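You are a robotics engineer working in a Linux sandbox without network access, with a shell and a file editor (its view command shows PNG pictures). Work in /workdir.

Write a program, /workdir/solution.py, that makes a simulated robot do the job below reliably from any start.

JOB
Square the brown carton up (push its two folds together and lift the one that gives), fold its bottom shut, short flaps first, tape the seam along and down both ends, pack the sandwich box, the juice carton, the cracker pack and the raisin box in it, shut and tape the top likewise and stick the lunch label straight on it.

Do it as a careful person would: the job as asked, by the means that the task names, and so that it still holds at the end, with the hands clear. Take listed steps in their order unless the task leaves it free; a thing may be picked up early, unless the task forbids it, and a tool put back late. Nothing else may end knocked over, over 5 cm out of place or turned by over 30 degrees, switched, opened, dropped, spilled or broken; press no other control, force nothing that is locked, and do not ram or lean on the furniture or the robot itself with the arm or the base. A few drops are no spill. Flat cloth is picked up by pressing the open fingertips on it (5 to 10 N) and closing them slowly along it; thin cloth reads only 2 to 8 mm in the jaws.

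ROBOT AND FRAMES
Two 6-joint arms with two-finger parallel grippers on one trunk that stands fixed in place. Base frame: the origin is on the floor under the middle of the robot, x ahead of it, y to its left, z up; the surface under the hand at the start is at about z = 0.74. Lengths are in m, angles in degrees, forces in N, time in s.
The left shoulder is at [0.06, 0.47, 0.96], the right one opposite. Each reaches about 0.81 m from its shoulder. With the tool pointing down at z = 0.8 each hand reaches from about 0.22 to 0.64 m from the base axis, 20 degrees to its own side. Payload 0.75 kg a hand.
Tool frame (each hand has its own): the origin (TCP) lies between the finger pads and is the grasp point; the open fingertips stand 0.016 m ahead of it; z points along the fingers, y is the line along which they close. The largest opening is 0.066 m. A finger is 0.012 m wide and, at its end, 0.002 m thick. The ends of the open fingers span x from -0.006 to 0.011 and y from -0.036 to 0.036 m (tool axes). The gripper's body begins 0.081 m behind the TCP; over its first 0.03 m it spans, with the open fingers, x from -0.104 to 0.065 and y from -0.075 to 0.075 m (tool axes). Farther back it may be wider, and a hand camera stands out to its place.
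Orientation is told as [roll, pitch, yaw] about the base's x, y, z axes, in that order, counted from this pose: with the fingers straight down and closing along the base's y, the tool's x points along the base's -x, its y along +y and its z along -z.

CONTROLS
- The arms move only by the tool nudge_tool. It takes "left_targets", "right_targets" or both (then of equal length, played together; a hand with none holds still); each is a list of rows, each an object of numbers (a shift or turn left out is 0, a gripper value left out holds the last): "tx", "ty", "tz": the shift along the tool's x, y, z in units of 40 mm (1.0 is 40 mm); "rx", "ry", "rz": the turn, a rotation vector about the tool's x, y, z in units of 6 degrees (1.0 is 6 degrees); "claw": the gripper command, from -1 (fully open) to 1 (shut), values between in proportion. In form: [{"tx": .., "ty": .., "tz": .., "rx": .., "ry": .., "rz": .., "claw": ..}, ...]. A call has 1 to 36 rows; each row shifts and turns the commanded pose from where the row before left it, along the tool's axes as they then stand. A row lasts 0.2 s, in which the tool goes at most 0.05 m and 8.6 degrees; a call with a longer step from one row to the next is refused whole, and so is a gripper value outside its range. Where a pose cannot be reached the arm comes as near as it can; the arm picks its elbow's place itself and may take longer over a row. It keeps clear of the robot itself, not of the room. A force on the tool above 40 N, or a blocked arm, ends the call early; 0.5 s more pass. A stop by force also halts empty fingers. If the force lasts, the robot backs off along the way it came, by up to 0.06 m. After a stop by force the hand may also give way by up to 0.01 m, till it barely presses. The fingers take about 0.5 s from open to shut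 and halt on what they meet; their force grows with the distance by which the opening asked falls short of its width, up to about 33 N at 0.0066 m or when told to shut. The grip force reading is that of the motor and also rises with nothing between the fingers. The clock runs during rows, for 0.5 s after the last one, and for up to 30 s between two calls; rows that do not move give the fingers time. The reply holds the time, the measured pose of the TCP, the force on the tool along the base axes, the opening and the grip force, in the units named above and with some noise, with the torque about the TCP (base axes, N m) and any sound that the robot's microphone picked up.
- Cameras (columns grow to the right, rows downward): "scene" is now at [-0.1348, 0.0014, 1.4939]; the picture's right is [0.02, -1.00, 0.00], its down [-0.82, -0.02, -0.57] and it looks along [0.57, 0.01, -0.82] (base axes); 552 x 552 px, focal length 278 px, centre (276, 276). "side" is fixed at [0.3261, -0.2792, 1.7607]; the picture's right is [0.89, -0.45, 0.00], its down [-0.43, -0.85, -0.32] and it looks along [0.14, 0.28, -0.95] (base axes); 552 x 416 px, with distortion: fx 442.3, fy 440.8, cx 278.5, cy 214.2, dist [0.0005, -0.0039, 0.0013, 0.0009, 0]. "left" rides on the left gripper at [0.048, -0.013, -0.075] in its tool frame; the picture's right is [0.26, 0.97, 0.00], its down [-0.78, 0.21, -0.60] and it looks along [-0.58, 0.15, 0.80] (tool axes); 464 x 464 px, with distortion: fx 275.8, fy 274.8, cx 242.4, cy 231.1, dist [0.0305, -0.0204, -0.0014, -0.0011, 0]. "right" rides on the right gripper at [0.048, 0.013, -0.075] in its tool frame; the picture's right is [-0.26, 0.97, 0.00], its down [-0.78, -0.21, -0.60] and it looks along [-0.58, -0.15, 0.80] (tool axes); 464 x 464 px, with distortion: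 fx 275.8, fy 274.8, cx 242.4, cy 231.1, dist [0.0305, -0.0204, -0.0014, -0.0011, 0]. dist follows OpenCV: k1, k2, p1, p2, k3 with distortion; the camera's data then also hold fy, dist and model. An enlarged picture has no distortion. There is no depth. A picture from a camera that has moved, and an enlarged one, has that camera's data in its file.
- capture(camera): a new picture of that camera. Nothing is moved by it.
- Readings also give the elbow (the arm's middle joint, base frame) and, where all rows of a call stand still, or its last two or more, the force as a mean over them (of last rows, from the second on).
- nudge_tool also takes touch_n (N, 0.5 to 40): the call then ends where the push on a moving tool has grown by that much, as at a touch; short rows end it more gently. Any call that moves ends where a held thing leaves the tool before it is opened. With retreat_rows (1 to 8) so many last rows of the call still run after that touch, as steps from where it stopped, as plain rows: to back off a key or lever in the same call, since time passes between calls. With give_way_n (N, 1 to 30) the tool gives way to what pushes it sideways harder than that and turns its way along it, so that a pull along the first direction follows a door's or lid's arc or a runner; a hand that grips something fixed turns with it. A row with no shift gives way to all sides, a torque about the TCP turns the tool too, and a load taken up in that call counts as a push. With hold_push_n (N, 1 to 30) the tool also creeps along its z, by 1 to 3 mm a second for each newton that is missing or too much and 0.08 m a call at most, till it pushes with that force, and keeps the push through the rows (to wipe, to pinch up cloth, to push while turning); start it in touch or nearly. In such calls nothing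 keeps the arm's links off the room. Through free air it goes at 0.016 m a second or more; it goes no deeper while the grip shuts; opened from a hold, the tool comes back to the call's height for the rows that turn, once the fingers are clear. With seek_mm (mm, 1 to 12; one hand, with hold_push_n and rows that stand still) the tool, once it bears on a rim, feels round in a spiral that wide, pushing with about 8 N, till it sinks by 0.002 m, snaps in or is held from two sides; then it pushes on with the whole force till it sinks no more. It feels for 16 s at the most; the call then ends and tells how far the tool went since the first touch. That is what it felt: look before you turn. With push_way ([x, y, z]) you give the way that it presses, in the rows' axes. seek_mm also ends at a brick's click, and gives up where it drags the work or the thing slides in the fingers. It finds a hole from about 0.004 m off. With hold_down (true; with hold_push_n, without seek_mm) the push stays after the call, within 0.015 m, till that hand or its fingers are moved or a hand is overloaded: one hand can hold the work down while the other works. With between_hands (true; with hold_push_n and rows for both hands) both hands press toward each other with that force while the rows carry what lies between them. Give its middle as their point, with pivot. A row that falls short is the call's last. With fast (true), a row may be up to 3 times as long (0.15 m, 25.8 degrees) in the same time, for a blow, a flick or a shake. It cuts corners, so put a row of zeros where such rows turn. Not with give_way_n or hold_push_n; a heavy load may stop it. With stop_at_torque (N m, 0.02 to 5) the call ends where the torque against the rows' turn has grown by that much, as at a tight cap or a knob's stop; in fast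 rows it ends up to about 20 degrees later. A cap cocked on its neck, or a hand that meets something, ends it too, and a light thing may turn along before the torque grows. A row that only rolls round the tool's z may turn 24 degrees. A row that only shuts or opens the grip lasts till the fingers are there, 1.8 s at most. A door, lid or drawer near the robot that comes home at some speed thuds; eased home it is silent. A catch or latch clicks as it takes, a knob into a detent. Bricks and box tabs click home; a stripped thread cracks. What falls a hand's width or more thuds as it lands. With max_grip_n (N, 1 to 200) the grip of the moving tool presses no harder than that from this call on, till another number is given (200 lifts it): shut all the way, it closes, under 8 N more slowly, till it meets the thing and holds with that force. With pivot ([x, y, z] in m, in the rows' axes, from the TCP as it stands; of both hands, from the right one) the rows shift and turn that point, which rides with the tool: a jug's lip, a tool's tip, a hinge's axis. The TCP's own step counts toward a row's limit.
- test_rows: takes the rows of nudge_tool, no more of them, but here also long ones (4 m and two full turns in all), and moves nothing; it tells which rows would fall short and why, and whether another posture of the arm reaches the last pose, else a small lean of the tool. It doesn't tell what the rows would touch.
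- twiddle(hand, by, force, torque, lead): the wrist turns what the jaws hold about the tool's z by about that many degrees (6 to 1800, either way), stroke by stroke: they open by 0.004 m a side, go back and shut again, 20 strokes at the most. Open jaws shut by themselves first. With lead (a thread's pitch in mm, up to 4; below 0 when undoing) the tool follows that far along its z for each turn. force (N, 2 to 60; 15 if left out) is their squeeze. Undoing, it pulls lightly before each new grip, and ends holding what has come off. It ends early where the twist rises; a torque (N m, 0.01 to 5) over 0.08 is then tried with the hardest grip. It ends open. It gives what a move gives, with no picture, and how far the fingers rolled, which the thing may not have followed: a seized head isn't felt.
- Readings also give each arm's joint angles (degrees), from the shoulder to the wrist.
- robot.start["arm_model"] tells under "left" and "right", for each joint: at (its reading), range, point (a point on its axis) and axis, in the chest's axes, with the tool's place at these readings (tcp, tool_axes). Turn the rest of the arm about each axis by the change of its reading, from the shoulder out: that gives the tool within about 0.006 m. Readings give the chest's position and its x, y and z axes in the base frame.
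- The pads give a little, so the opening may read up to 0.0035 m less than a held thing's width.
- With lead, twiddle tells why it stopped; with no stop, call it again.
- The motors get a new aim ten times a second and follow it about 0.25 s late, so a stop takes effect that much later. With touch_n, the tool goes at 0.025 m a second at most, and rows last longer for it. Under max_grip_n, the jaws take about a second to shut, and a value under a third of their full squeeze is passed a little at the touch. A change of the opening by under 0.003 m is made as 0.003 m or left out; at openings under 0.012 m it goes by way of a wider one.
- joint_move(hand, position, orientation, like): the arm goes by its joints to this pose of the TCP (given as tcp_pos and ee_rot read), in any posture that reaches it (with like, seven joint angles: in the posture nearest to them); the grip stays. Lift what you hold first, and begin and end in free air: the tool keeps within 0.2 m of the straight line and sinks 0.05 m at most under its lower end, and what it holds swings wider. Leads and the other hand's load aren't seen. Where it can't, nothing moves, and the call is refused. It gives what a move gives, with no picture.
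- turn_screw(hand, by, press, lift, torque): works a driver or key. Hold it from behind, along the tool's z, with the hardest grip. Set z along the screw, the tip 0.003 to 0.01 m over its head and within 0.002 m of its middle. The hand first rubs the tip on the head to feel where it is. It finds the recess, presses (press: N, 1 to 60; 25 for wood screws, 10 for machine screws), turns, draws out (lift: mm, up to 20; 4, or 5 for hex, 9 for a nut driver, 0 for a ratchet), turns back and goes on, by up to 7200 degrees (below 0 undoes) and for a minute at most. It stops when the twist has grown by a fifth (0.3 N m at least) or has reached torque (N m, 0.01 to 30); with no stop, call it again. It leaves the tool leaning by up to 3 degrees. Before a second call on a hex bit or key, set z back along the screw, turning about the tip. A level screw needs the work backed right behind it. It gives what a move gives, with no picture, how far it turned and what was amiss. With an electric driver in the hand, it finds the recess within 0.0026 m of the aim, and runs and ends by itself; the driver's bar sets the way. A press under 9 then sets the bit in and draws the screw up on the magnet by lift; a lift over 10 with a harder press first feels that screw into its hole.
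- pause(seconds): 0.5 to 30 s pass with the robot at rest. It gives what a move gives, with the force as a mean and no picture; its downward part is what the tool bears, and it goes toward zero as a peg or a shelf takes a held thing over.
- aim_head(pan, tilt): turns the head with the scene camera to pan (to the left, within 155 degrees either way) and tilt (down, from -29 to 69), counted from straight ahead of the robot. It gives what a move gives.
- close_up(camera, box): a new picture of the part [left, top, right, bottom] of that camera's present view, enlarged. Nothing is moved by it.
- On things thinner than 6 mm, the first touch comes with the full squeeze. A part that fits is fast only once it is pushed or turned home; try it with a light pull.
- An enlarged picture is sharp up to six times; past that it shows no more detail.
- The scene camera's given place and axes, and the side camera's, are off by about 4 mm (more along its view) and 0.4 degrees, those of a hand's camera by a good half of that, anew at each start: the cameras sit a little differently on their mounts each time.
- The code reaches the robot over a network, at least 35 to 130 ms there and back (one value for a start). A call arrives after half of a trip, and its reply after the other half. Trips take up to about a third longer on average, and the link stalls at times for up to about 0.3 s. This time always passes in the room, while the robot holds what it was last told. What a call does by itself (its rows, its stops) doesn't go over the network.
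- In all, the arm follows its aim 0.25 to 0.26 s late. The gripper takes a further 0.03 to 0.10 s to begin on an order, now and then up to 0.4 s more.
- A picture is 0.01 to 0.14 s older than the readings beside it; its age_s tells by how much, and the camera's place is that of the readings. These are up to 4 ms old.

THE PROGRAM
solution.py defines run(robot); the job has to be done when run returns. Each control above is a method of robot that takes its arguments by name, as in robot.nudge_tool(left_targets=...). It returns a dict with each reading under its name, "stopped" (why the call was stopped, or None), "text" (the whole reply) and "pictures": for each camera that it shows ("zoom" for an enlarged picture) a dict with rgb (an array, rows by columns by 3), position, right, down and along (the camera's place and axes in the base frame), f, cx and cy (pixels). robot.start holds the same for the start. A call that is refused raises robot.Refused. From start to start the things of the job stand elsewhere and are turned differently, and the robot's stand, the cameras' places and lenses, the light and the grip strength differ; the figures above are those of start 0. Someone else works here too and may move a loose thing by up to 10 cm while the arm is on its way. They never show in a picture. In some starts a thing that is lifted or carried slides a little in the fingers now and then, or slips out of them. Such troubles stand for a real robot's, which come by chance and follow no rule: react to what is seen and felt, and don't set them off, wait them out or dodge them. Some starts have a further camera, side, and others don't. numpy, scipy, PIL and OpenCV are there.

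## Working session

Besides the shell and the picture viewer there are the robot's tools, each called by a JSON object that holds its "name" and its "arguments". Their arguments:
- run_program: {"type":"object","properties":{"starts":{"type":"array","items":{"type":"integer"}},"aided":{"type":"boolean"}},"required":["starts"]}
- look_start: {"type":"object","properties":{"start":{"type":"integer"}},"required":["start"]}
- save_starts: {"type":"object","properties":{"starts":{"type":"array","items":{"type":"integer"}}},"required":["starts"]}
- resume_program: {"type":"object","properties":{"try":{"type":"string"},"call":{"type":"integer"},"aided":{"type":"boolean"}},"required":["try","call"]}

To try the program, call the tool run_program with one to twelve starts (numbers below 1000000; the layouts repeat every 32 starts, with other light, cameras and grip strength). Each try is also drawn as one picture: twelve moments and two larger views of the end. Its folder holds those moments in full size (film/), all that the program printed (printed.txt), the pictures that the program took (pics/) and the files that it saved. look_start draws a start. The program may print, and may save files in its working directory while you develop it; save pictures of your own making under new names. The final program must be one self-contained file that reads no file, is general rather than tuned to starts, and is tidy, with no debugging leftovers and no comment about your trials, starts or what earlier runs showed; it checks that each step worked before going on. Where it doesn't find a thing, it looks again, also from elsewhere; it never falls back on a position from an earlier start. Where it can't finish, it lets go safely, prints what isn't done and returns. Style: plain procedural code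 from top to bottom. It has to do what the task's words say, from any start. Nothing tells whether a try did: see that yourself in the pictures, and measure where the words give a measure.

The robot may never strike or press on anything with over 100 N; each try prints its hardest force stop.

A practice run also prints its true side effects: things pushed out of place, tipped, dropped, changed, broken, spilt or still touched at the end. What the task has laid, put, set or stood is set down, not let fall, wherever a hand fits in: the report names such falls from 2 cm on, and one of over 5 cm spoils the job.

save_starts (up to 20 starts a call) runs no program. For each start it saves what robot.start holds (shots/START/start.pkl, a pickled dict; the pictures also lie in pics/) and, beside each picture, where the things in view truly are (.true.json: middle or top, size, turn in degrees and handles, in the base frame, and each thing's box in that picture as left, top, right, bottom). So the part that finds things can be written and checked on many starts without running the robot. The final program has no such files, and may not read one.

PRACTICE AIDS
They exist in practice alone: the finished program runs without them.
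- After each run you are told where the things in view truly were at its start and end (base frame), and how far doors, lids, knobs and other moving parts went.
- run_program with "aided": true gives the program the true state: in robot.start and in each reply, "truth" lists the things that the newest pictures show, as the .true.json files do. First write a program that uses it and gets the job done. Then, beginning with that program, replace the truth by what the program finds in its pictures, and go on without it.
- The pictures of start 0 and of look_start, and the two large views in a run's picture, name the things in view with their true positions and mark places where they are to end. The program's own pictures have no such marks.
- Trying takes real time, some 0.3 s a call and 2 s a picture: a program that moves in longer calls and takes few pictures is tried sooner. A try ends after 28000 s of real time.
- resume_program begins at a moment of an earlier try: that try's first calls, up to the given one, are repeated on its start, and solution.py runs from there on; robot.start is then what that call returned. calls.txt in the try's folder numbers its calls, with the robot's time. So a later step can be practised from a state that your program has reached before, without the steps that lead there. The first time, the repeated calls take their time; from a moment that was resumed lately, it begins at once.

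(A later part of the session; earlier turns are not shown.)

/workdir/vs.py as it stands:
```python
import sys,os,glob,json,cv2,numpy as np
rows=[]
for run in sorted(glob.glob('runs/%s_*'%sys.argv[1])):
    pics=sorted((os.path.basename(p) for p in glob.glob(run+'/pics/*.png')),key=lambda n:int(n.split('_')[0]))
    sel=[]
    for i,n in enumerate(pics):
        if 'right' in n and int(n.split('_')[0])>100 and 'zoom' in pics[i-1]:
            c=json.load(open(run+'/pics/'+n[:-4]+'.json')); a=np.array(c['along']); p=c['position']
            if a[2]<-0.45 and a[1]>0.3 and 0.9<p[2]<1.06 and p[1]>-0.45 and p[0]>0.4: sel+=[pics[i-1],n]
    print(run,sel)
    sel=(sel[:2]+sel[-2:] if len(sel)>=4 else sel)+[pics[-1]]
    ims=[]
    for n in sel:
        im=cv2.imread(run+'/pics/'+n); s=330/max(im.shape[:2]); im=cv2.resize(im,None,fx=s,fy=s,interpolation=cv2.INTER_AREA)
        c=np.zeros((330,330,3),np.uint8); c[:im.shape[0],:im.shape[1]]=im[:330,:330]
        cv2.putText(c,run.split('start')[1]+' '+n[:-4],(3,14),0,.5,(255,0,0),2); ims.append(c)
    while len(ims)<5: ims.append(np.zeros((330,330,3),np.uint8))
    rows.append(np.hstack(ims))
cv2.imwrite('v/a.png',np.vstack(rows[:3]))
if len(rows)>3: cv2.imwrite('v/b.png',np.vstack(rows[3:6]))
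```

{"name": "run_program", "arguments": {"starts": [40025,40034,40075,40108,40145,40179]}}

```text
start 40025: the program ran to its end; ended at 1068 s after 558 calls; force stops 0; side effects: none; picture: runs/141_start40025/film.png
truly, at the start (base frame, m): brown carton middle [0.381, 0.02, 0.742], turned -123.0 degrees; sandwich box middle [0.349, 0.23, 0.764], turned 169.0 degrees; brown carton inside top [0.344, 0.044, 0.818], turned -123.0 degrees; juice carton middle [0.364, 0.306, 0.763], turned 169.0 degrees; cracker pack middle [0.377, 0.378, 0.758], turned 169.0 degrees; raisin box middle [0.39, 0.447, 0.755], turned 169.0 degrees; lunch label middle [0.437, -0.301, 0.815], turned -121.0 degrees; brown carton back bottom flap middle [0.225, -0.057, 0.751], turned to 0.0 degrees (shut 90.0, open 0.0); brown carton front bottom flap middle [0.307, 0.069, 0.742], turned to 0.0 degrees (shut 90.0, open 0.0); brown carton back wall middle [0.299, -0.105, 0.751], turned to 178.0 degrees (shut 90.0, open 0.0); brown carton left bottom flap middle [0.327, 0.092, 0.748], turned to 0.0 degrees (shut 90.0, open 0.0); brown carton left wall middle [0.398, 0.045, 0.748], turned to 2.0 degrees (shut 90.0, open 0.0); brown carton back top flap middle [0.374, -0.154, 0.751], turned to 0.0 degrees (shut 90.0, open 0.0); brown carton front top flap middle [0.456, -0.029, 0.742], turned to 0.0 degrees (shut 90.0, open 0.0); brown carton left top flap middle [0.469, -0.001, 0.748], turned to 0.0 degrees (shut 90.0, open 0.0); lunch tray middle [0.369, 0.336, 0.745], turned 169.0 degrees
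truly, at the end (base frame, m): brown carton middle [0.365, -0.002, 0.792], turned -33.0 degrees; sandwich box middle [0.271, -0.029, 0.767], turned -122.0 degrees; brown carton inside top [0.323, -0.067, 0.748], turned -33.0 degrees; juice carton middle [0.376, -0.094, 0.766], turned 58.0 degrees; cracker pack middle [0.332, -0.052, 0.757], turned 56.0 degrees; raisin box middle [0.338, -0.042, 0.782], turned -122.0 degrees; lunch label middle [0.314, -0.087, 0.845], turned -123.0 degrees; red tape gun middle [0.291, -0.355, 0.769], turned -85.0 degrees; lunch tray middle [0.369, 0.336, 0.745], turned 169.0 degrees; label feeder middle [0.459, -0.315, 0.777], turned -122.0 degrees; brown carton back wall middle [0.287, -0.135, 0.792], turned to 92.4 degrees (shut 90.0, open 0.0); brown carton back top flap middle [0.308, -0.103, 0.843], turned to 90.2 degrees (shut 90.0, open 0.0); brown carton right top flap middle [0.383, -0.107, 0.839], turned to 89.9 degrees (shut 90.0, open 0.0); cane basket middle [0.495, -0.528, 0.76], turned -90.0 degrees; red napkin middle [0.523, -0.545, 0.765], its own corners [[0.47, -0.453, 0.746], [0.47, -0.598, 0.747], [0.55, -0.637, 0.789], [0.584, -0.457, 0.746]], 35% lying open
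truly, parts that move: brown carton back bottom flap turns from 90 (shut) to 0 (open) degrees: 0 at the start, 0 to 90.3 on the way, 90 at the end; brown carton front bottom flap turns from 90 (shut) to 0 (open) degrees: 0 at the start, -2.2 to 90.3 on the way, 90 at the end; brown carton back wall turns from 90 (shut) to 0 (open) degrees: 178 at the start, 45 to 178 on the way, 92.4 at the end; brown carton left bottom flap turns from 90 (shut) to 0 (open) degrees: 0 at the start, 0 to 135.7 on the way, 89.7 at the end; brown carton left wall turns from 90 (shut) to 0 (open) degrees: 2 at the start, 2 to 135 on the way, 87.6 at the end; brown carton back top flap turns from 90 (shut) to 0 (open) degrees: 0 at the start, -3.1 to 90.2 on the way, 90.2 at the end; brown carton front top flap turns from 90 (shut) to 0 (open) degrees: 0 at the start, 0 to 90.3 on the way, 90.2 at the end; brown carton left top flap turns from 90 (shut) to 0 (open) degrees: 0 at the start, 0 to 121.9 on the way, 89.9 at the end
The carton is packed, taped and labelled.

start 40034: the program ran to its end; ended at 1112 s after 574 calls; force stops 0; side effects: none; picture: runs/141_start40034/film.png
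truly, at the start (base frame, m): sandwich box middle [0.466, 0.275, 0.764], turned -91.0 degrees; brown carton inside top [0.271, 0.024, 0.818], turned -100.0 degrees; juice carton middle [0.388, 0.276, 0.763], turned -91.0 degrees; cracker pack middle [0.315, 0.277, 0.758], turned -91.0 degrees; raisin box middle [0.245, 0.278, 0.755], turned -91.0 degrees; lunch label middle [0.412, -0.322, 0.815], turned -87.0 degrees; lunch tray middle [0.358, 0.277, 0.745], turned -91.0 degrees; brown carton back wall middle [0.288, -0.132, 0.751], turned to 178.0 degrees (shut 90.0, open 0.0); brown carton back top flap middle [0.375, -0.147, 0.751], turned to 0.0 degrees (shut 90.0, open 0.0); brown carton front top flap middle [0.402, 0.0, 0.742], turned to 0.0 degrees (shut 90.0, open 0.0); brown carton left top flap middle [0.403, 0.031, 0.748], turned to 0.0 degrees (shut 90.0, open 0.0); brown carton left wall middle [0.32, 0.046, 0.748], turned to 2.0 degrees (shut 90.0, open 0.0); teal t-shirt middle [0.658, 0.409, 0.788], its own corners (two of the hem, then the upper outer ends) [[0.666, 0.315, 0.748], [0.639, 0.419, 0.746], [0.787, 0.328, 0.756], [0.598, 0.34, 0.745]], the middle of its top edge [0.69, 0.519, 0.749], 12% lying open; brown carton back bottom flap middle [0.2, -0.116, 0.751], turned to 0.0 degrees (shut 90.0, open 0.0); brown carton left bottom flap middle [0.236, 0.061, 0.748], turned to 0.0 degrees (shut 90.0, open 0.0); brown carton front bottom flap middle [0.227, 0.032, 0.742], turned to 0.0 degrees (shut 90.0, open 0.0)
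truly, at the end (base frame, m): brown carton middle [0.382, -0.014, 0.792], turned -31.0 degrees; sandwich box middle [0.292, -0.041, 0.767], turned -123.0 degrees; brown carton inside top [0.342, -0.08, 0.748], turned -31.0 degrees; juice carton middle [0.401, -0.107, 0.766], turned -120.0 degrees; cracker pack middle [0.351, -0.072, 0.757], turned -121.0 degrees; raisin box middle [0.36, -0.053, 0.782], turned 59.0 degrees; lunch label middle [0.34, -0.1, 0.845], turned -121.0 degrees; red tape gun middle [0.289, -0.41, 0.769], turned -82.0 degrees; lunch tray middle [0.358, 0.277, 0.745], turned -91.0 degrees; label feeder middle [0.438, -0.321, 0.777], turned -87.0 degrees; brown carton back wall middle [0.307, -0.148, 0.792], turned to 92.0 degrees (shut 90.0, open 0.0); brown carton back top flap middle [0.327, -0.115, 0.843], turned to 90.1 degrees (shut 90.0, open 0.0); brown carton right top flap middle [0.403, -0.118, 0.839], turned to 89.9 degrees (shut 90.0, open 0.0); brown carton left top flap middle [0.286, -0.044, 0.839], turned to 89.9 degrees (shut 90.0, open 0.0)
truly, parts that move: brown carton back wall turns from 90 (shut) to 0 (open) degrees: 178 at the start, 45 to 178 on the way, 92 at the end; brown carton back top flap turns from 90 (shut) to 0 (open) degrees: 0 at the start, -1.9 to 90.3 on the way, 90.1 at the end; brown carton front top flap turns from 90 (shut) to 0 (open) degrees: 0 at the start, 0 to 90.3 on the way, 90.2 at the end; brown carton left top flap turns from 90 (shut) to 0 (open) degrees: 0 at the start, 0 to 122.5 on the way, 89.9 at the end; brown carton left wall turns from 90 (shut) to 0 (open) degrees: 2 at the start, 2 to 135 on the way, 88 at the end; brown carton back bottom flap turns from 90 (shut) to 0 (open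) degrees: 0 at the start, 0 to 90.3 on the way, 90 at the end; brown carton left bottom flap turns from 90 (shut) to 0 (open) degrees: 0 at the start, 0 to 133.1 on the way, 89.7 at the end; brown carton front bottom flap turns from 90 (shut) to 0 (open) degrees: 0 at the start, -1.3 to 90.3 on the way, 90 at the end
Starting the step anew, since a move was cut short (stopped in row 8 (right hand): the held thing left the tool).
The carton is packed, taped and labelled.

start 40075: the program ran to its end; ended at 1072 s after 531 calls; force stops 0; side effects: none; picture: runs/141_start40075/film.png
truly, at the start (base frame, m): sandwich box middle [0.465, 0.264, 0.764], turned -91.0 degrees; brown carton inside top [0.283, 0.04, 0.818], turned -114.0 degrees; juice carton middle [0.387, 0.266, 0.763], turned -91.0 degrees; cracker pack middle [0.314, 0.267, 0.758], turned -91.0 degrees; raisin box middle [0.244, 0.268, 0.755], turned -91.0 degrees; lunch label middle [0.43, -0.331, 0.815], turned -66.0 degrees; lunch tray middle [0.357, 0.266, 0.745], turned -91.0 degrees; brown carton back wall middle [0.262, -0.114, 0.751], turned to 178.0 degrees (shut 90.0, open 0.0); brown carton back bottom flap middle [0.181, -0.078, 0.751], turned to 0.0 degrees (shut 90.0, open 0.0); teal t-shirt middle [0.657, 0.409, 0.788], its own corners (two of the hem, then the upper outer ends) [[0.666, 0.315, 0.748], [0.639, 0.419, 0.746], [0.786, 0.328, 0.756], [0.598, 0.34, 0.745]], the middle of its top edge [0.69, 0.519, 0.749], 12% lying open; brown carton back top flap middle [0.343, -0.151, 0.751], turned to 0.0 degrees (shut 90.0, open 0.0); brown carton left wall middle [0.336, 0.049, 0.748], turned to 2.0 degrees (shut 90.0, open 0.0); brown carton front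 bottom flap middle [0.243, 0.059, 0.742], turned to 0.0 degrees (shut 90.0, open 0.0); brown carton left bottom flap middle [0.259, 0.085, 0.748], turned to 0.0 degrees (shut 90.0, open 0.0); brown carton front top flap middle [0.405, -0.015, 0.742], turned to 0.0 degrees (shut 90.0, open 0.0); brown carton left top flap middle [0.414, 0.014, 0.748], turned to 0.0 degrees (shut 90.0, open 0.0)
truly, at the end (base frame, m): brown carton middle [0.379, -0.009, 0.792], turned -29.0 degrees; sandwich box middle [0.29, -0.042, 0.767], turned 61.0 degrees; brown carton inside top [0.342, -0.077, 0.748], turned -29.0 degrees; juice carton middle [0.403, -0.101, 0.766], turned -119.0 degrees; cracker pack middle [0.351, -0.071, 0.757], turned -116.0 degrees; raisin box middle [0.36, -0.051, 0.782], turned 62.0 degrees; lunch label middle [0.34, -0.093, 0.845], turned -119.0 degrees; red tape gun middle [0.285, -0.414, 0.769], turned -95.0 degrees; lunch tray middle [0.357, 0.266, 0.745], turned -91.0 degrees; label feeder middle [0.454, -0.32, 0.777], turned -66.0 degrees; brown carton back wall middle [0.31, -0.147, 0.792], turned to 92.3 degrees (shut 90.0, open 0.0); brown carton back top flap middle [0.329, -0.113, 0.843], turned to 90.3 degrees (shut 90.0, open 0.0); brown carton right top flap middle [0.404, -0.112, 0.839], turned to 89.9 degrees (shut 90.0, open 0.0); brown carton left top flap middle [0.285, -0.044, 0.839], turned to 89.9 degrees (shut 90.0, open 0.0)
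truly, parts that move: brown carton back wall turns from 90 (shut) to 0 (open) degrees: 178 at the start, 45 to 178 on the way, 92.3 at the end; brown carton back bottom flap turns from 90 (shut) to 0 (open) degrees: 0 at the start, -1.4 to 90.4 on the way, 90 at the end; brown carton back top flap turns from 90 (shut) to 0 (open) degrees: 0 at the start, -1.4 to 90.3 on the way, 90.3 at the end; brown carton left wall turns from 90 (shut) to 0 (open) degrees: 2 at the start, 2 to 135 on the way, 87.7 at the end; brown carton front bottom flap turns from 90 (shut) to 0 (open) degrees: 0 at the start, -1.5 to 90.3 on the way, 90 at the end; brown carton left bottom flap turns from 90 (shut) to 0 (open) degrees: 0 at the start, 0 to 134.2 on the way, 89.7 at the end; brown carton front top flap turns from 90 (shut) to 0 (open) degrees: 0 at the start, -0.3 to 90.3 on the way, 90.2 at the end; brown carton left top flap turns from 90 (shut) to 0 (open) degrees: 0 at the start, 0 to 122.3 on the way, 89.9 at the end
The carton is packed, taped and labelled.

start 40108: the program ran to its end; ended at 1029 s after 529 calls; force stops 0; side effects: none; picture: runs/141_start40108/film.png
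truly, at the start (base frame, m): brown carton middle [0.436, 0.092, 0.742], turned -92.0 degrees; sandwich box middle [0.323, 0.487, 0.764], turned 44.0 degrees; brown carton inside top [0.391, 0.094, 0.819], turned -92.0 degrees; juice carton middle [0.378, 0.431, 0.763], turned 44.0 degrees; cracker pack middle [0.429, 0.379, 0.758], turned 44.0 degrees; raisin box middle [0.478, 0.329, 0.755], turned 44.0 degrees; lunch label middle [0.448, -0.251, 0.815], turned -96.0 degrees; lunch tray middle [0.399, 0.41, 0.745], turned 44.0 degrees; cane basket middle [0.545, -0.478, 0.76], turned -90.0 degrees; red napkin middle [0.573, -0.495, 0.765], its own corners [[0.52, -0.403, 0.746], [0.52, -0.548, 0.747], [0.6, -0.587, 0.789], [0.634, -0.407, 0.746]], 35% lying open; red tape gun middle [0.315, -0.28, 0.769], turned -92.0 degrees; teal t-shirt middle [0.708, 0.509, 0.788], its own corners (two of the hem, then the upper outer ends) [[0.716, 0.415, 0.748], [0.689, 0.519, 0.746], [0.837, 0.428, 0.756], [0.648, 0.44, 0.745]], the middle of its top edge [0.74, 0.619, 0.749], 12% lying open; label feeder middle [0.474, -0.254, 0.777], turned -96.0 degrees; brown carton left bottom flap middle [0.352, 0.125, 0.748], turned to 0.0 degrees (shut 90.0, open 0.0); brown carton left wall middle [0.437, 0.123, 0.748], turned to 2.0 degrees (shut 90.0, open 0.0); laundry basket middle [0.73, 0.517, 0.782], turned -90.0 degrees
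truly, at the end (base frame, m): brown carton middle [0.366, -0.003, 0.792], turned -30.0 degrees; sandwich box middle [0.272, -0.035, 0.767], turned 61.0 degrees; brown carton inside top [0.328, -0.069, 0.748], turned -30.0 degrees; juice carton middle [0.383, -0.094, 0.766], turned 61.0 degrees; cracker pack middle [0.333, -0.061, 0.757], turned 61.0 degrees; raisin box middle [0.341, -0.045, 0.782], turned 60.0 degrees; lunch label middle [0.312, -0.086, 0.845], turned -120.0 degrees; red tape gun middle [0.3, -0.292, 0.769], turned -83.0 degrees; lunch tray middle [0.399, 0.409, 0.745], turned 44.0 degrees; brown carton back wall middle [0.294, -0.139, 0.792], turned to 92.1 degrees (shut 90.0, open 0.0); brown carton back top flap middle [0.313, -0.106, 0.843], turned to 90.2 degrees (shut 90.0, open 0.0); label feeder middle [0.474, -0.254, 0.777], turned -96.0 degrees; brown carton right top flap middle [0.389, -0.106, 0.839], turned to 89.9 degrees (shut 90.0, open 0.0)
truly, parts that move: brown carton left bottom flap turns from 90 (shut) to 0 (open) degrees: 0 at the start, 0 to 132.4 on the way, 89.7 at the end; brown carton left wall turns from 90 (shut) to 0 (open) degrees: 2 at the start, 2 to 135 on the way, 87.9 at the end; brown carton front bottom flap turns from 90 (shut) to 0 (open) degrees: 0 at the start, -2.2 to 90.3 on the way, 90 at the end; brown carton back bottom flap turns from 90 (shut) to 0 (open) degrees: 0.5 at the start, 0.4 to 90.3 on the way, 90 at the end; brown carton back wall turns from 90 (shut) to 0 (open) degrees: 178 at the start, 45 to 178 on the way, 92.1 at the end; brown carton left top flap turns from 90 (shut) to 0 (open) degrees: 0 at the start, 0 to 126.4 on the way, 89.9 at the end; brown carton front top flap turns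 from 90 (shut) to 0 (open) degrees: 0 at the start, -0.1 to 90.4 on the way, 90.2 at the end; brown carton back top flap turns from 90 (shut) to 0 (open) degrees: 0 at the start, -1.9 to 90.3 on the way, 90.2 at the end
The carton is packed, taped and labelled.

start 40145: the program ran to its end; ended at 981 s after 516 calls; force stops 0; side effects: none; picture: runs/141_start40145/film.png
truly, at the start (base frame, m): brown carton middle [0.457, 0.02, 0.742], turned -91.0 degrees; sandwich box middle [0.56, 0.342, 0.764], turned -85.0 degrees; brown carton inside top [0.412, 0.02, 0.819], turned -91.0 degrees; juice carton middle [0.482, 0.335, 0.763], turned -85.0 degrees; cracker pack middle [0.409, 0.328, 0.758], turned -85.0 degrees; raisin box middle [0.34, 0.322, 0.755], turned -85.0 degrees; lunch label middle [0.51, -0.329, 0.815], turned -91.0 degrees; lunch tray middle [0.452, 0.332, 0.745], turned -85.0 degrees; brown carton back bottom flap middle [0.365, -0.129, 0.751], turned to 0.2 degrees (shut 90.0, open 0.0); brown carton front bottom flap middle [0.368, 0.021, 0.742], turned to 0.0 degrees (shut 90.0, open 0.0); brown carton left wall middle [0.457, 0.05, 0.749], turned to 2.0 degrees (shut 90.0, open 0.0); brown carton left bottom flap middle [0.373, 0.051, 0.749], turned to 0.0 degrees (shut 90.0, open 0.0); brown carton left top flap middle [0.542, 0.048, 0.749], turned to 0.0 degrees (shut 90.0, open 0.0); teal t-shirt middle [0.758, 0.459, 0.788], its own corners (two of the hem, then the upper outer ends) [[0.766, 0.365, 0.748], [0.739, 0.469, 0.746], [0.887, 0.378, 0.756], [0.698, 0.39, 0.745]], the middle of its top edge [0.79, 0.569, 0.749], 12% lying open; brown carton back wall middle [0.454, -0.13, 0.751], turned to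 178.0 degrees (shut 90.0, open 0.0); brown carton front top flap middle [0.546, 0.018, 0.742], turned to 0.0 degrees (shut 90.0, open 0.0)
truly, at the end (base frame, m): brown carton middle [0.39, 0.012, 0.792], turned -29.0 degrees; sandwich box middle [0.301, -0.017, 0.767], turned 58.0 degrees; juice carton middle [0.409, -0.081, 0.766], turned 59.0 degrees; cracker pack middle [0.36, -0.044, 0.757], turned 59.0 degrees; raisin box middle [0.372, -0.026, 0.782], turned 61.0 degrees; lunch label middle [0.344, -0.072, 0.845], turned -120.0 degrees; red tape gun middle [0.371, -0.35, 0.769], turned -88.0 degrees; lunch tray middle [0.452, 0.332, 0.745], turned -85.0 degrees; brown carton back wall middle [0.319, -0.124, 0.792], turned to 92.2 degrees (shut 90.0, open 0.0); brown carton back top flap middle [0.338, -0.091, 0.843], turned to 90.2 degrees (shut 90.0, open 0.0)
truly, parts that move: brown carton back bottom flap turns from 90 (shut) to 0 (open) degrees: 0.2 at the start, -1.3 to 90.3 on the way, 90 at the end; brown carton front bottom flap turns from 90 (shut) to 0 (open) degrees: 0 at the start, -1.5 to 90.3 on the way, 90 at the end; brown carton left wall turns from 90 (shut) to 0 (open) degrees: 2 at the start, 2 to 135 on the way, 87.8 at the end; brown carton left bottom flap turns from 90 (shut) to 0 (open) degrees: 0 at the start, 0 to 133 on the way, 89.7 at the end; brown carton left top flap turns from 90 (shut) to 0 (open) degrees: 0 at the start, 0 to 121.8 on the way, 89.9 at the end; brown carton back wall turns from 90 (shut) to 0 (open) degrees: 178 at the start, 45 to 178 on the way, 92.2 at the end; brown carton front top flap turns from 90 (shut) to 0 (open) degrees: 0 at the start, -0.1 to 90.3 on the way, 90.2 at the end; brown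 carton back top flap turns from 90 (shut) to 0 (open) degrees: 0 at the start, -1.3 to 90.3 on the way, 90.2 at the end
The carton is packed, taped and labelled.

start 40179: the program ran to its end; ended at 996 s after 521 calls; force stops 0; side effects: none; picture: runs/141_start40179/film.png
truly, at the start (base frame, m): brown carton middle [0.521, -0.018, 0.742], turned -98.0 degrees; sandwich box middle [0.454, 0.428, 0.764], turned 34.0 degrees; brown carton inside top [0.477, -0.011, 0.818], turned -98.0 degrees; juice carton middle [0.497, 0.363, 0.763], turned 34.0 degrees; cracker pack middle [0.538, 0.302, 0.758], turned 34.0 degrees; raisin box middle [0.577, 0.244, 0.755], turned 34.0 degrees; lunch label middle [0.596, -0.382, 0.815], turned -71.0 degrees; lunch tray middle [0.514, 0.338, 0.745], turned 34.0 degrees; brown carton back bottom flap middle [0.412, -0.153, 0.751], turned to 0.0 degrees (shut 90.0, open 0.0); brown carton front bottom flap middle [0.433, -0.005, 0.742], turned to 0.0 degrees (shut 90.0, open 0.0); brown carton left bottom flap middle [0.441, 0.024, 0.748], turned to 0.0 degrees (shut 90.0, open 0.0); brown carton back wall middle [0.5, -0.166, 0.751], turned to 178.0 degrees (shut 90.0, open 0.0); brown carton left wall middle [0.525, 0.012, 0.748], turned to 2.0 degrees (shut 90.0, open 0.0); brown carton back top flap middle [0.588, -0.179, 0.751], turned to 0.0 degrees (shut 90.0, open 0.0); brown carton left top flap middle [0.61, 0.0, 0.748], turned to 0.0 degrees (shut 90.0, open 0.0); brown carton front top flap middle [0.609, -0.03, 0.742], turned to 0.0 degrees (shut 90.0, open 0.0)
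truly, at the end (base frame, m): brown carton middle [0.387, 0.023, 0.792], turned -25.0 degrees; sandwich box middle [0.301, -0.02, 0.767], turned 65.0 degrees; brown carton inside top [0.355, -0.047, 0.748], turned -25.0 degrees; juice carton middle [0.415, -0.067, 0.766], turned 66.0 degrees; cracker pack middle [0.363, -0.038, 0.757], turned 64.0 degrees; raisin box middle [0.372, -0.022, 0.782], turned 64.0 degrees; lunch label middle [0.351, -0.07, 0.845], turned -115.0 degrees; red tape gun middle [0.416, -0.413, 0.769], turned -97.0 degrees; brown carton back wall middle [0.329, -0.12, 0.792], turned to 92.5 degrees (shut 90.0, open 0.0); brown carton back top flap middle [0.345, -0.085, 0.843], turned to 90.2 degrees (shut 90.0, open 0.0)
truly, parts that move: brown carton back bottom flap turns from 90 (shut) to 0 (open) degrees: 0 at the start, -1.4 to 90.4 on the way, 90 at the end; brown carton front bottom flap turns from 90 (shut) to 0 (open) degrees: 0 at the start, -1.4 to 90.3 on the way, 90 at the end; brown carton left bottom flap turns from 90 (shut) to 0 (open) degrees: 0 at the start, 0 to 132.9 on the way, 89.7 at the end; brown carton back wall turns from 90 (shut) to 0 (open) degrees: 178 at the start, 45 to 178 on the way, 92.5 at the end; brown carton left wall turns from 90 (shut) to 0 (open) degrees: 2 at the start, 2 to 135 on the way, 87.5 at the end; brown carton back top flap turns from 90 (shut) to 0 (open) degrees: 0 at the start, -1.3 to 90.3 on the way, 90.2 at the end; brown carton left top flap turns from 90 (shut) to 0 (open) degrees: 0 at the start, 0 to 121.1 on the way, 89.9 at the end; brown carton front top flap turns from 90 (shut) to 0 (open) degrees: 0 at the start, 0 to 90.3 on the way, 90.2 at the end
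The carton is packed, taped and labelled.
```

```bash
cd /workdir && cmp solution.py old/final_5.py && echo same && python3 vs.py 141 && ls v/ && wc -l solution.py
```

```text
same
runs/141_start40025 ['287_zoom.png', '289_right.png', '554_zoom.png', '556_right.png']
runs/141_start40034 ['294_zoom.png', '297_right.png', '568_zoom.png', '570_right.png']
runs/141_start40075 ['524_zoom.png', '526_right.png']
runs/141_start40108 ['290_zoom.png', '292_right.png']
runs/141_start40145 ['276_zoom.png', '278_right.png', '514_zoom.png', '516_right.png']
runs/141_start40179 ['275_zoom.png', '277_right.png', '513_zoom.png', '515_right.png']
a.png
b.png
d1.txt
d2.txt
grips.pkl
lay.png
m0.png
2411 solution.py
```

View /workdir/v/a.png

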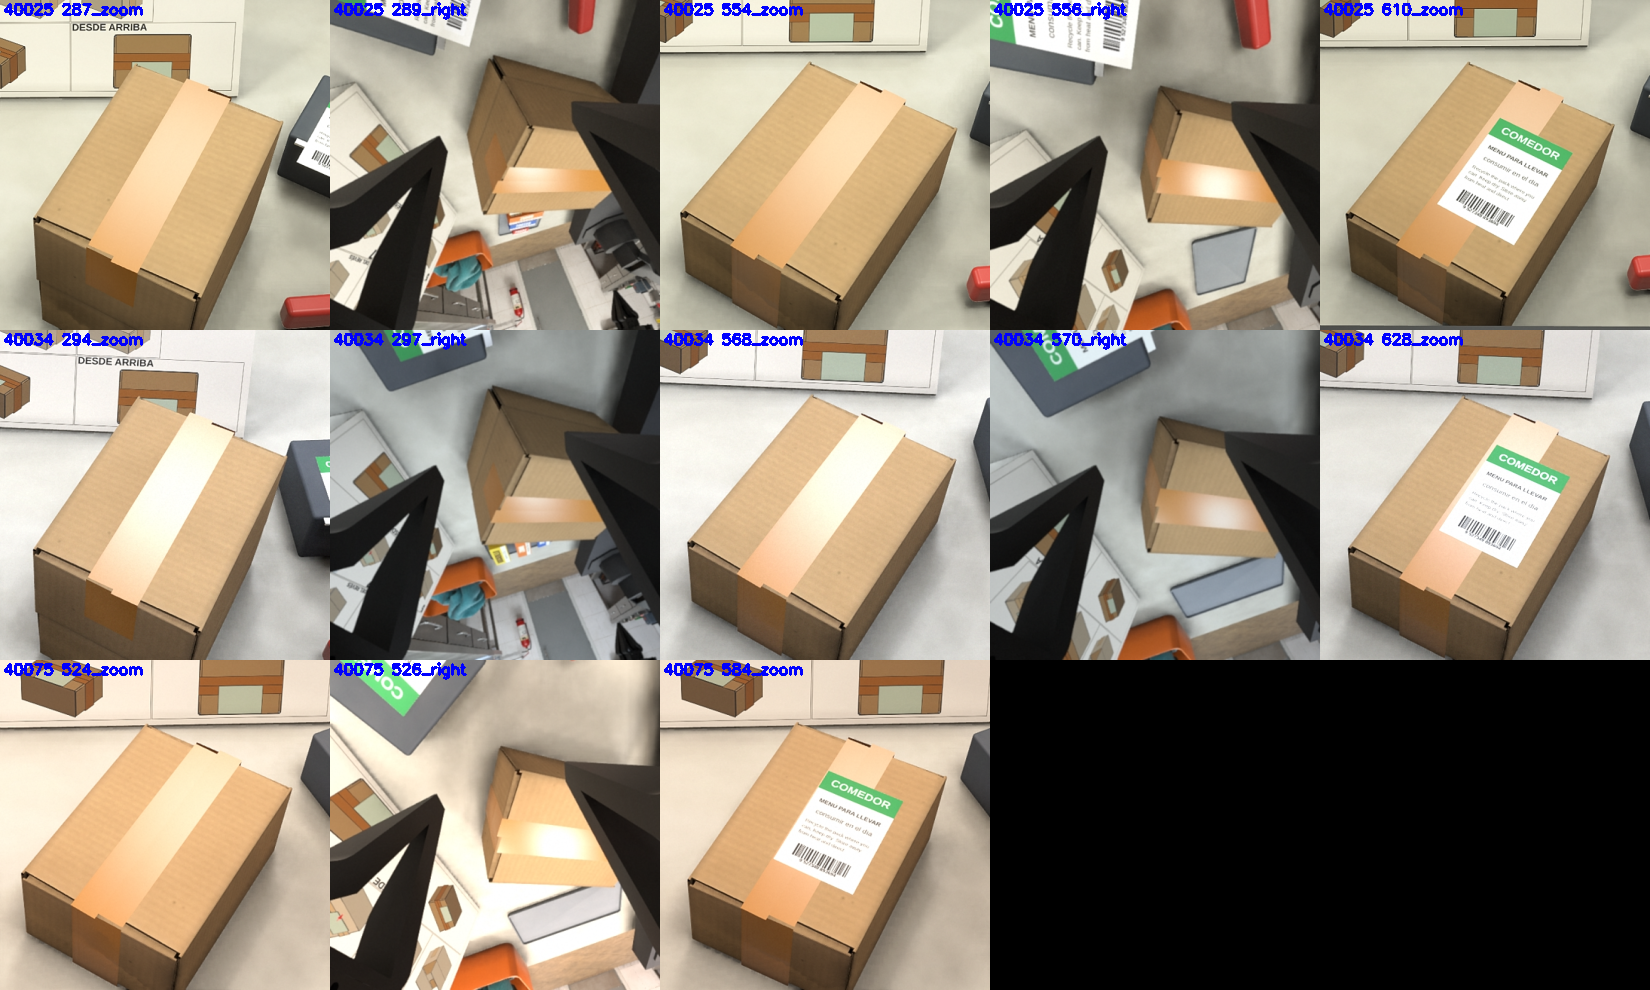

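View /workdir/v/b.png

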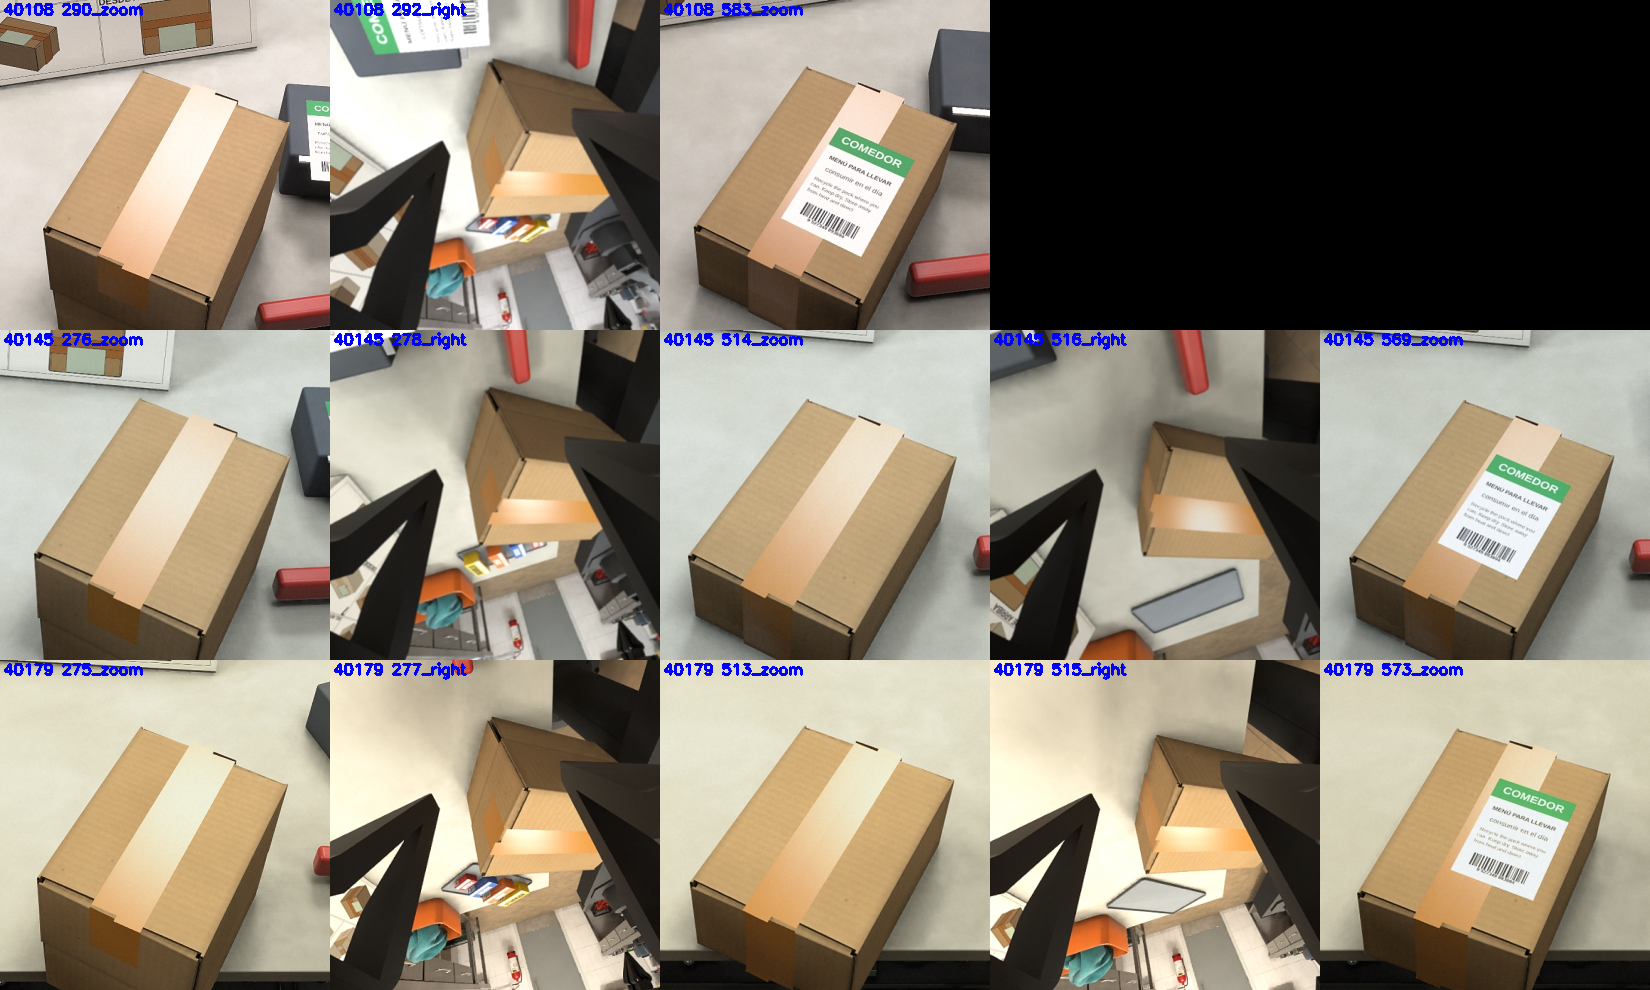

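```bash
cd /workdir && cat vs.py && cat sh.py
```

```text
import sys,os,glob,json,cv2,numpy as np
rows=[]
for run in sorted(glob.glob('runs/%s_*'%sys.argv[1])):
    pics=sorted((os.path.basename(p) for p in glob.glob(run+'/pics/*.png')),key=lambda n:int(n.split('_')[0]))
    sel=[]
    for i,n in enumerate(pics):
        if 'right' in n and int(n.split('_')[0])>100 and 'zoom' in pics[i-1]:
            c=json.load(open(run+'/pics/'+n[:-4]+'.json')); a=np.array(c['along']); p=c['position']
            if a[2]<-0.45 and a[1]>0.3 and 0.9<p[2]<1.06 and p[1]>-0.45 and p[0]>0.4: sel+=[pics[i-1],n]
    print(run,sel)
    sel=(sel[:2]+sel[-2:] if len(sel)>=4 else sel)+[pics[-1]]
    ims=[]
    for n in sel:
        im=cv2.imread(run+'/pics/'+n); s=330/max(im.shape[:2]); im=cv2.resize(im,None,fx=s,fy=s,interpolation=cv2.INTER_AREA)
        c=np.zeros((330,330,3),np.uint8); c[:im.shape[0],:im.shape[1]]=im[:330,:330]
        cv2.putText(c,run.split('start')[1]+' '+n[:-4],(3,14),0,.5,(255,0,0),2); ims.append(c)
    while len(ims)<5: ims.append(np.zeros((330,330,3),np.uint8))
    rows.append(np.hstack(ims))
cv2.imwrite('v/a.png',np.vstack(rows[:3]))
if len(rows)>3: cv2.imwrite('v/b.png',np.vstack(rows[3:6]))
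import sys,cv2,numpy as np
run=sys.argv[1]; ims=[]; W=400
for n in sys.argv[2:]:
    import glob
    p=glob.glob('runs/%s/pics/%s*.png'%(run,n if '_' in n else n+'_'))+glob.glob('runs/%s/film/%s*.png'%(run,n.lstrip('f')))*n.startswith('f')
    im=cv2.imread(p[0]); s=W/max(im.shape[:2]); im=cv2.resize(im,None,fx=s,fy=s,interpolation=cv2.INTER_AREA)
    c=np.zeros((W,W,3),np.uint8); c[:im.shape[0],:im.shape[1]]=im[:W,:W]
    cv2.putText(c,n,(3,14),0,.5,(0,255,255),1); ims.append(c)
while len(ims)%4: ims.append(np.zeros((W,W,3),np.uint8))
cv2.imwrite('v/a.png',np.vstack([np.hstack(ims[i:i+4]) for i in range(0,len(ims),4)]))
```

```bash
cd /workdir && for r in 141_start40075 141_start40108; do echo $r; cat runs/$r/printed.txt | head -20; ls runs/$r/pics/*.png | xargs -n1 basename | awk -F_ '($1>230 && $1<330)||($1>490)' | tr '\n' ' '; echo; done
```

```text
141_start40075
The carton is packed, taped and labelled.
235_zoom.png 238_zoom.png 241_zoom.png 243_right.png 276_right.png 285_zoom.png 286_zoom.png 288_right.png 290_zoom.png 299_zoom.png 313_zoom.png 314_zoom.png 317_zoom.png 325_zoom.png 326_zoom.png 327_zoom.png 328_zoom.png 514_right.png 523_zoom.png 524_zoom.png 526_right.png 528_zoom.png 529_zoom.png 530_zoom.png 531_zoom.png 532_zoom.png 537_right.png 547_zoom.png 559_zoom.png 560_zoom.png 583_zoom.png 584_zoom.png 
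141_start40108
The carton is packed, taped and labelled.
232_right.png 240_zoom.png 242_zoom.png 245_zoom.png 247_right.png 280_right.png 289_zoom.png 290_zoom.png 292_right.png 294_zoom.png 303_zoom.png 317_zoom.png 318_zoom.png 321_zoom.png 329_zoom.png 518_right.png 526_zoom.png 527_zoom.png 529_right.png 531_zoom.png 532_zoom.png 533_zoom.png 534_zoom.png 535_zoom.png 540_right.png 546_zoom.png 558_zoom.png 559_zoom.png 582_zoom.png 583_zoom.png 
```

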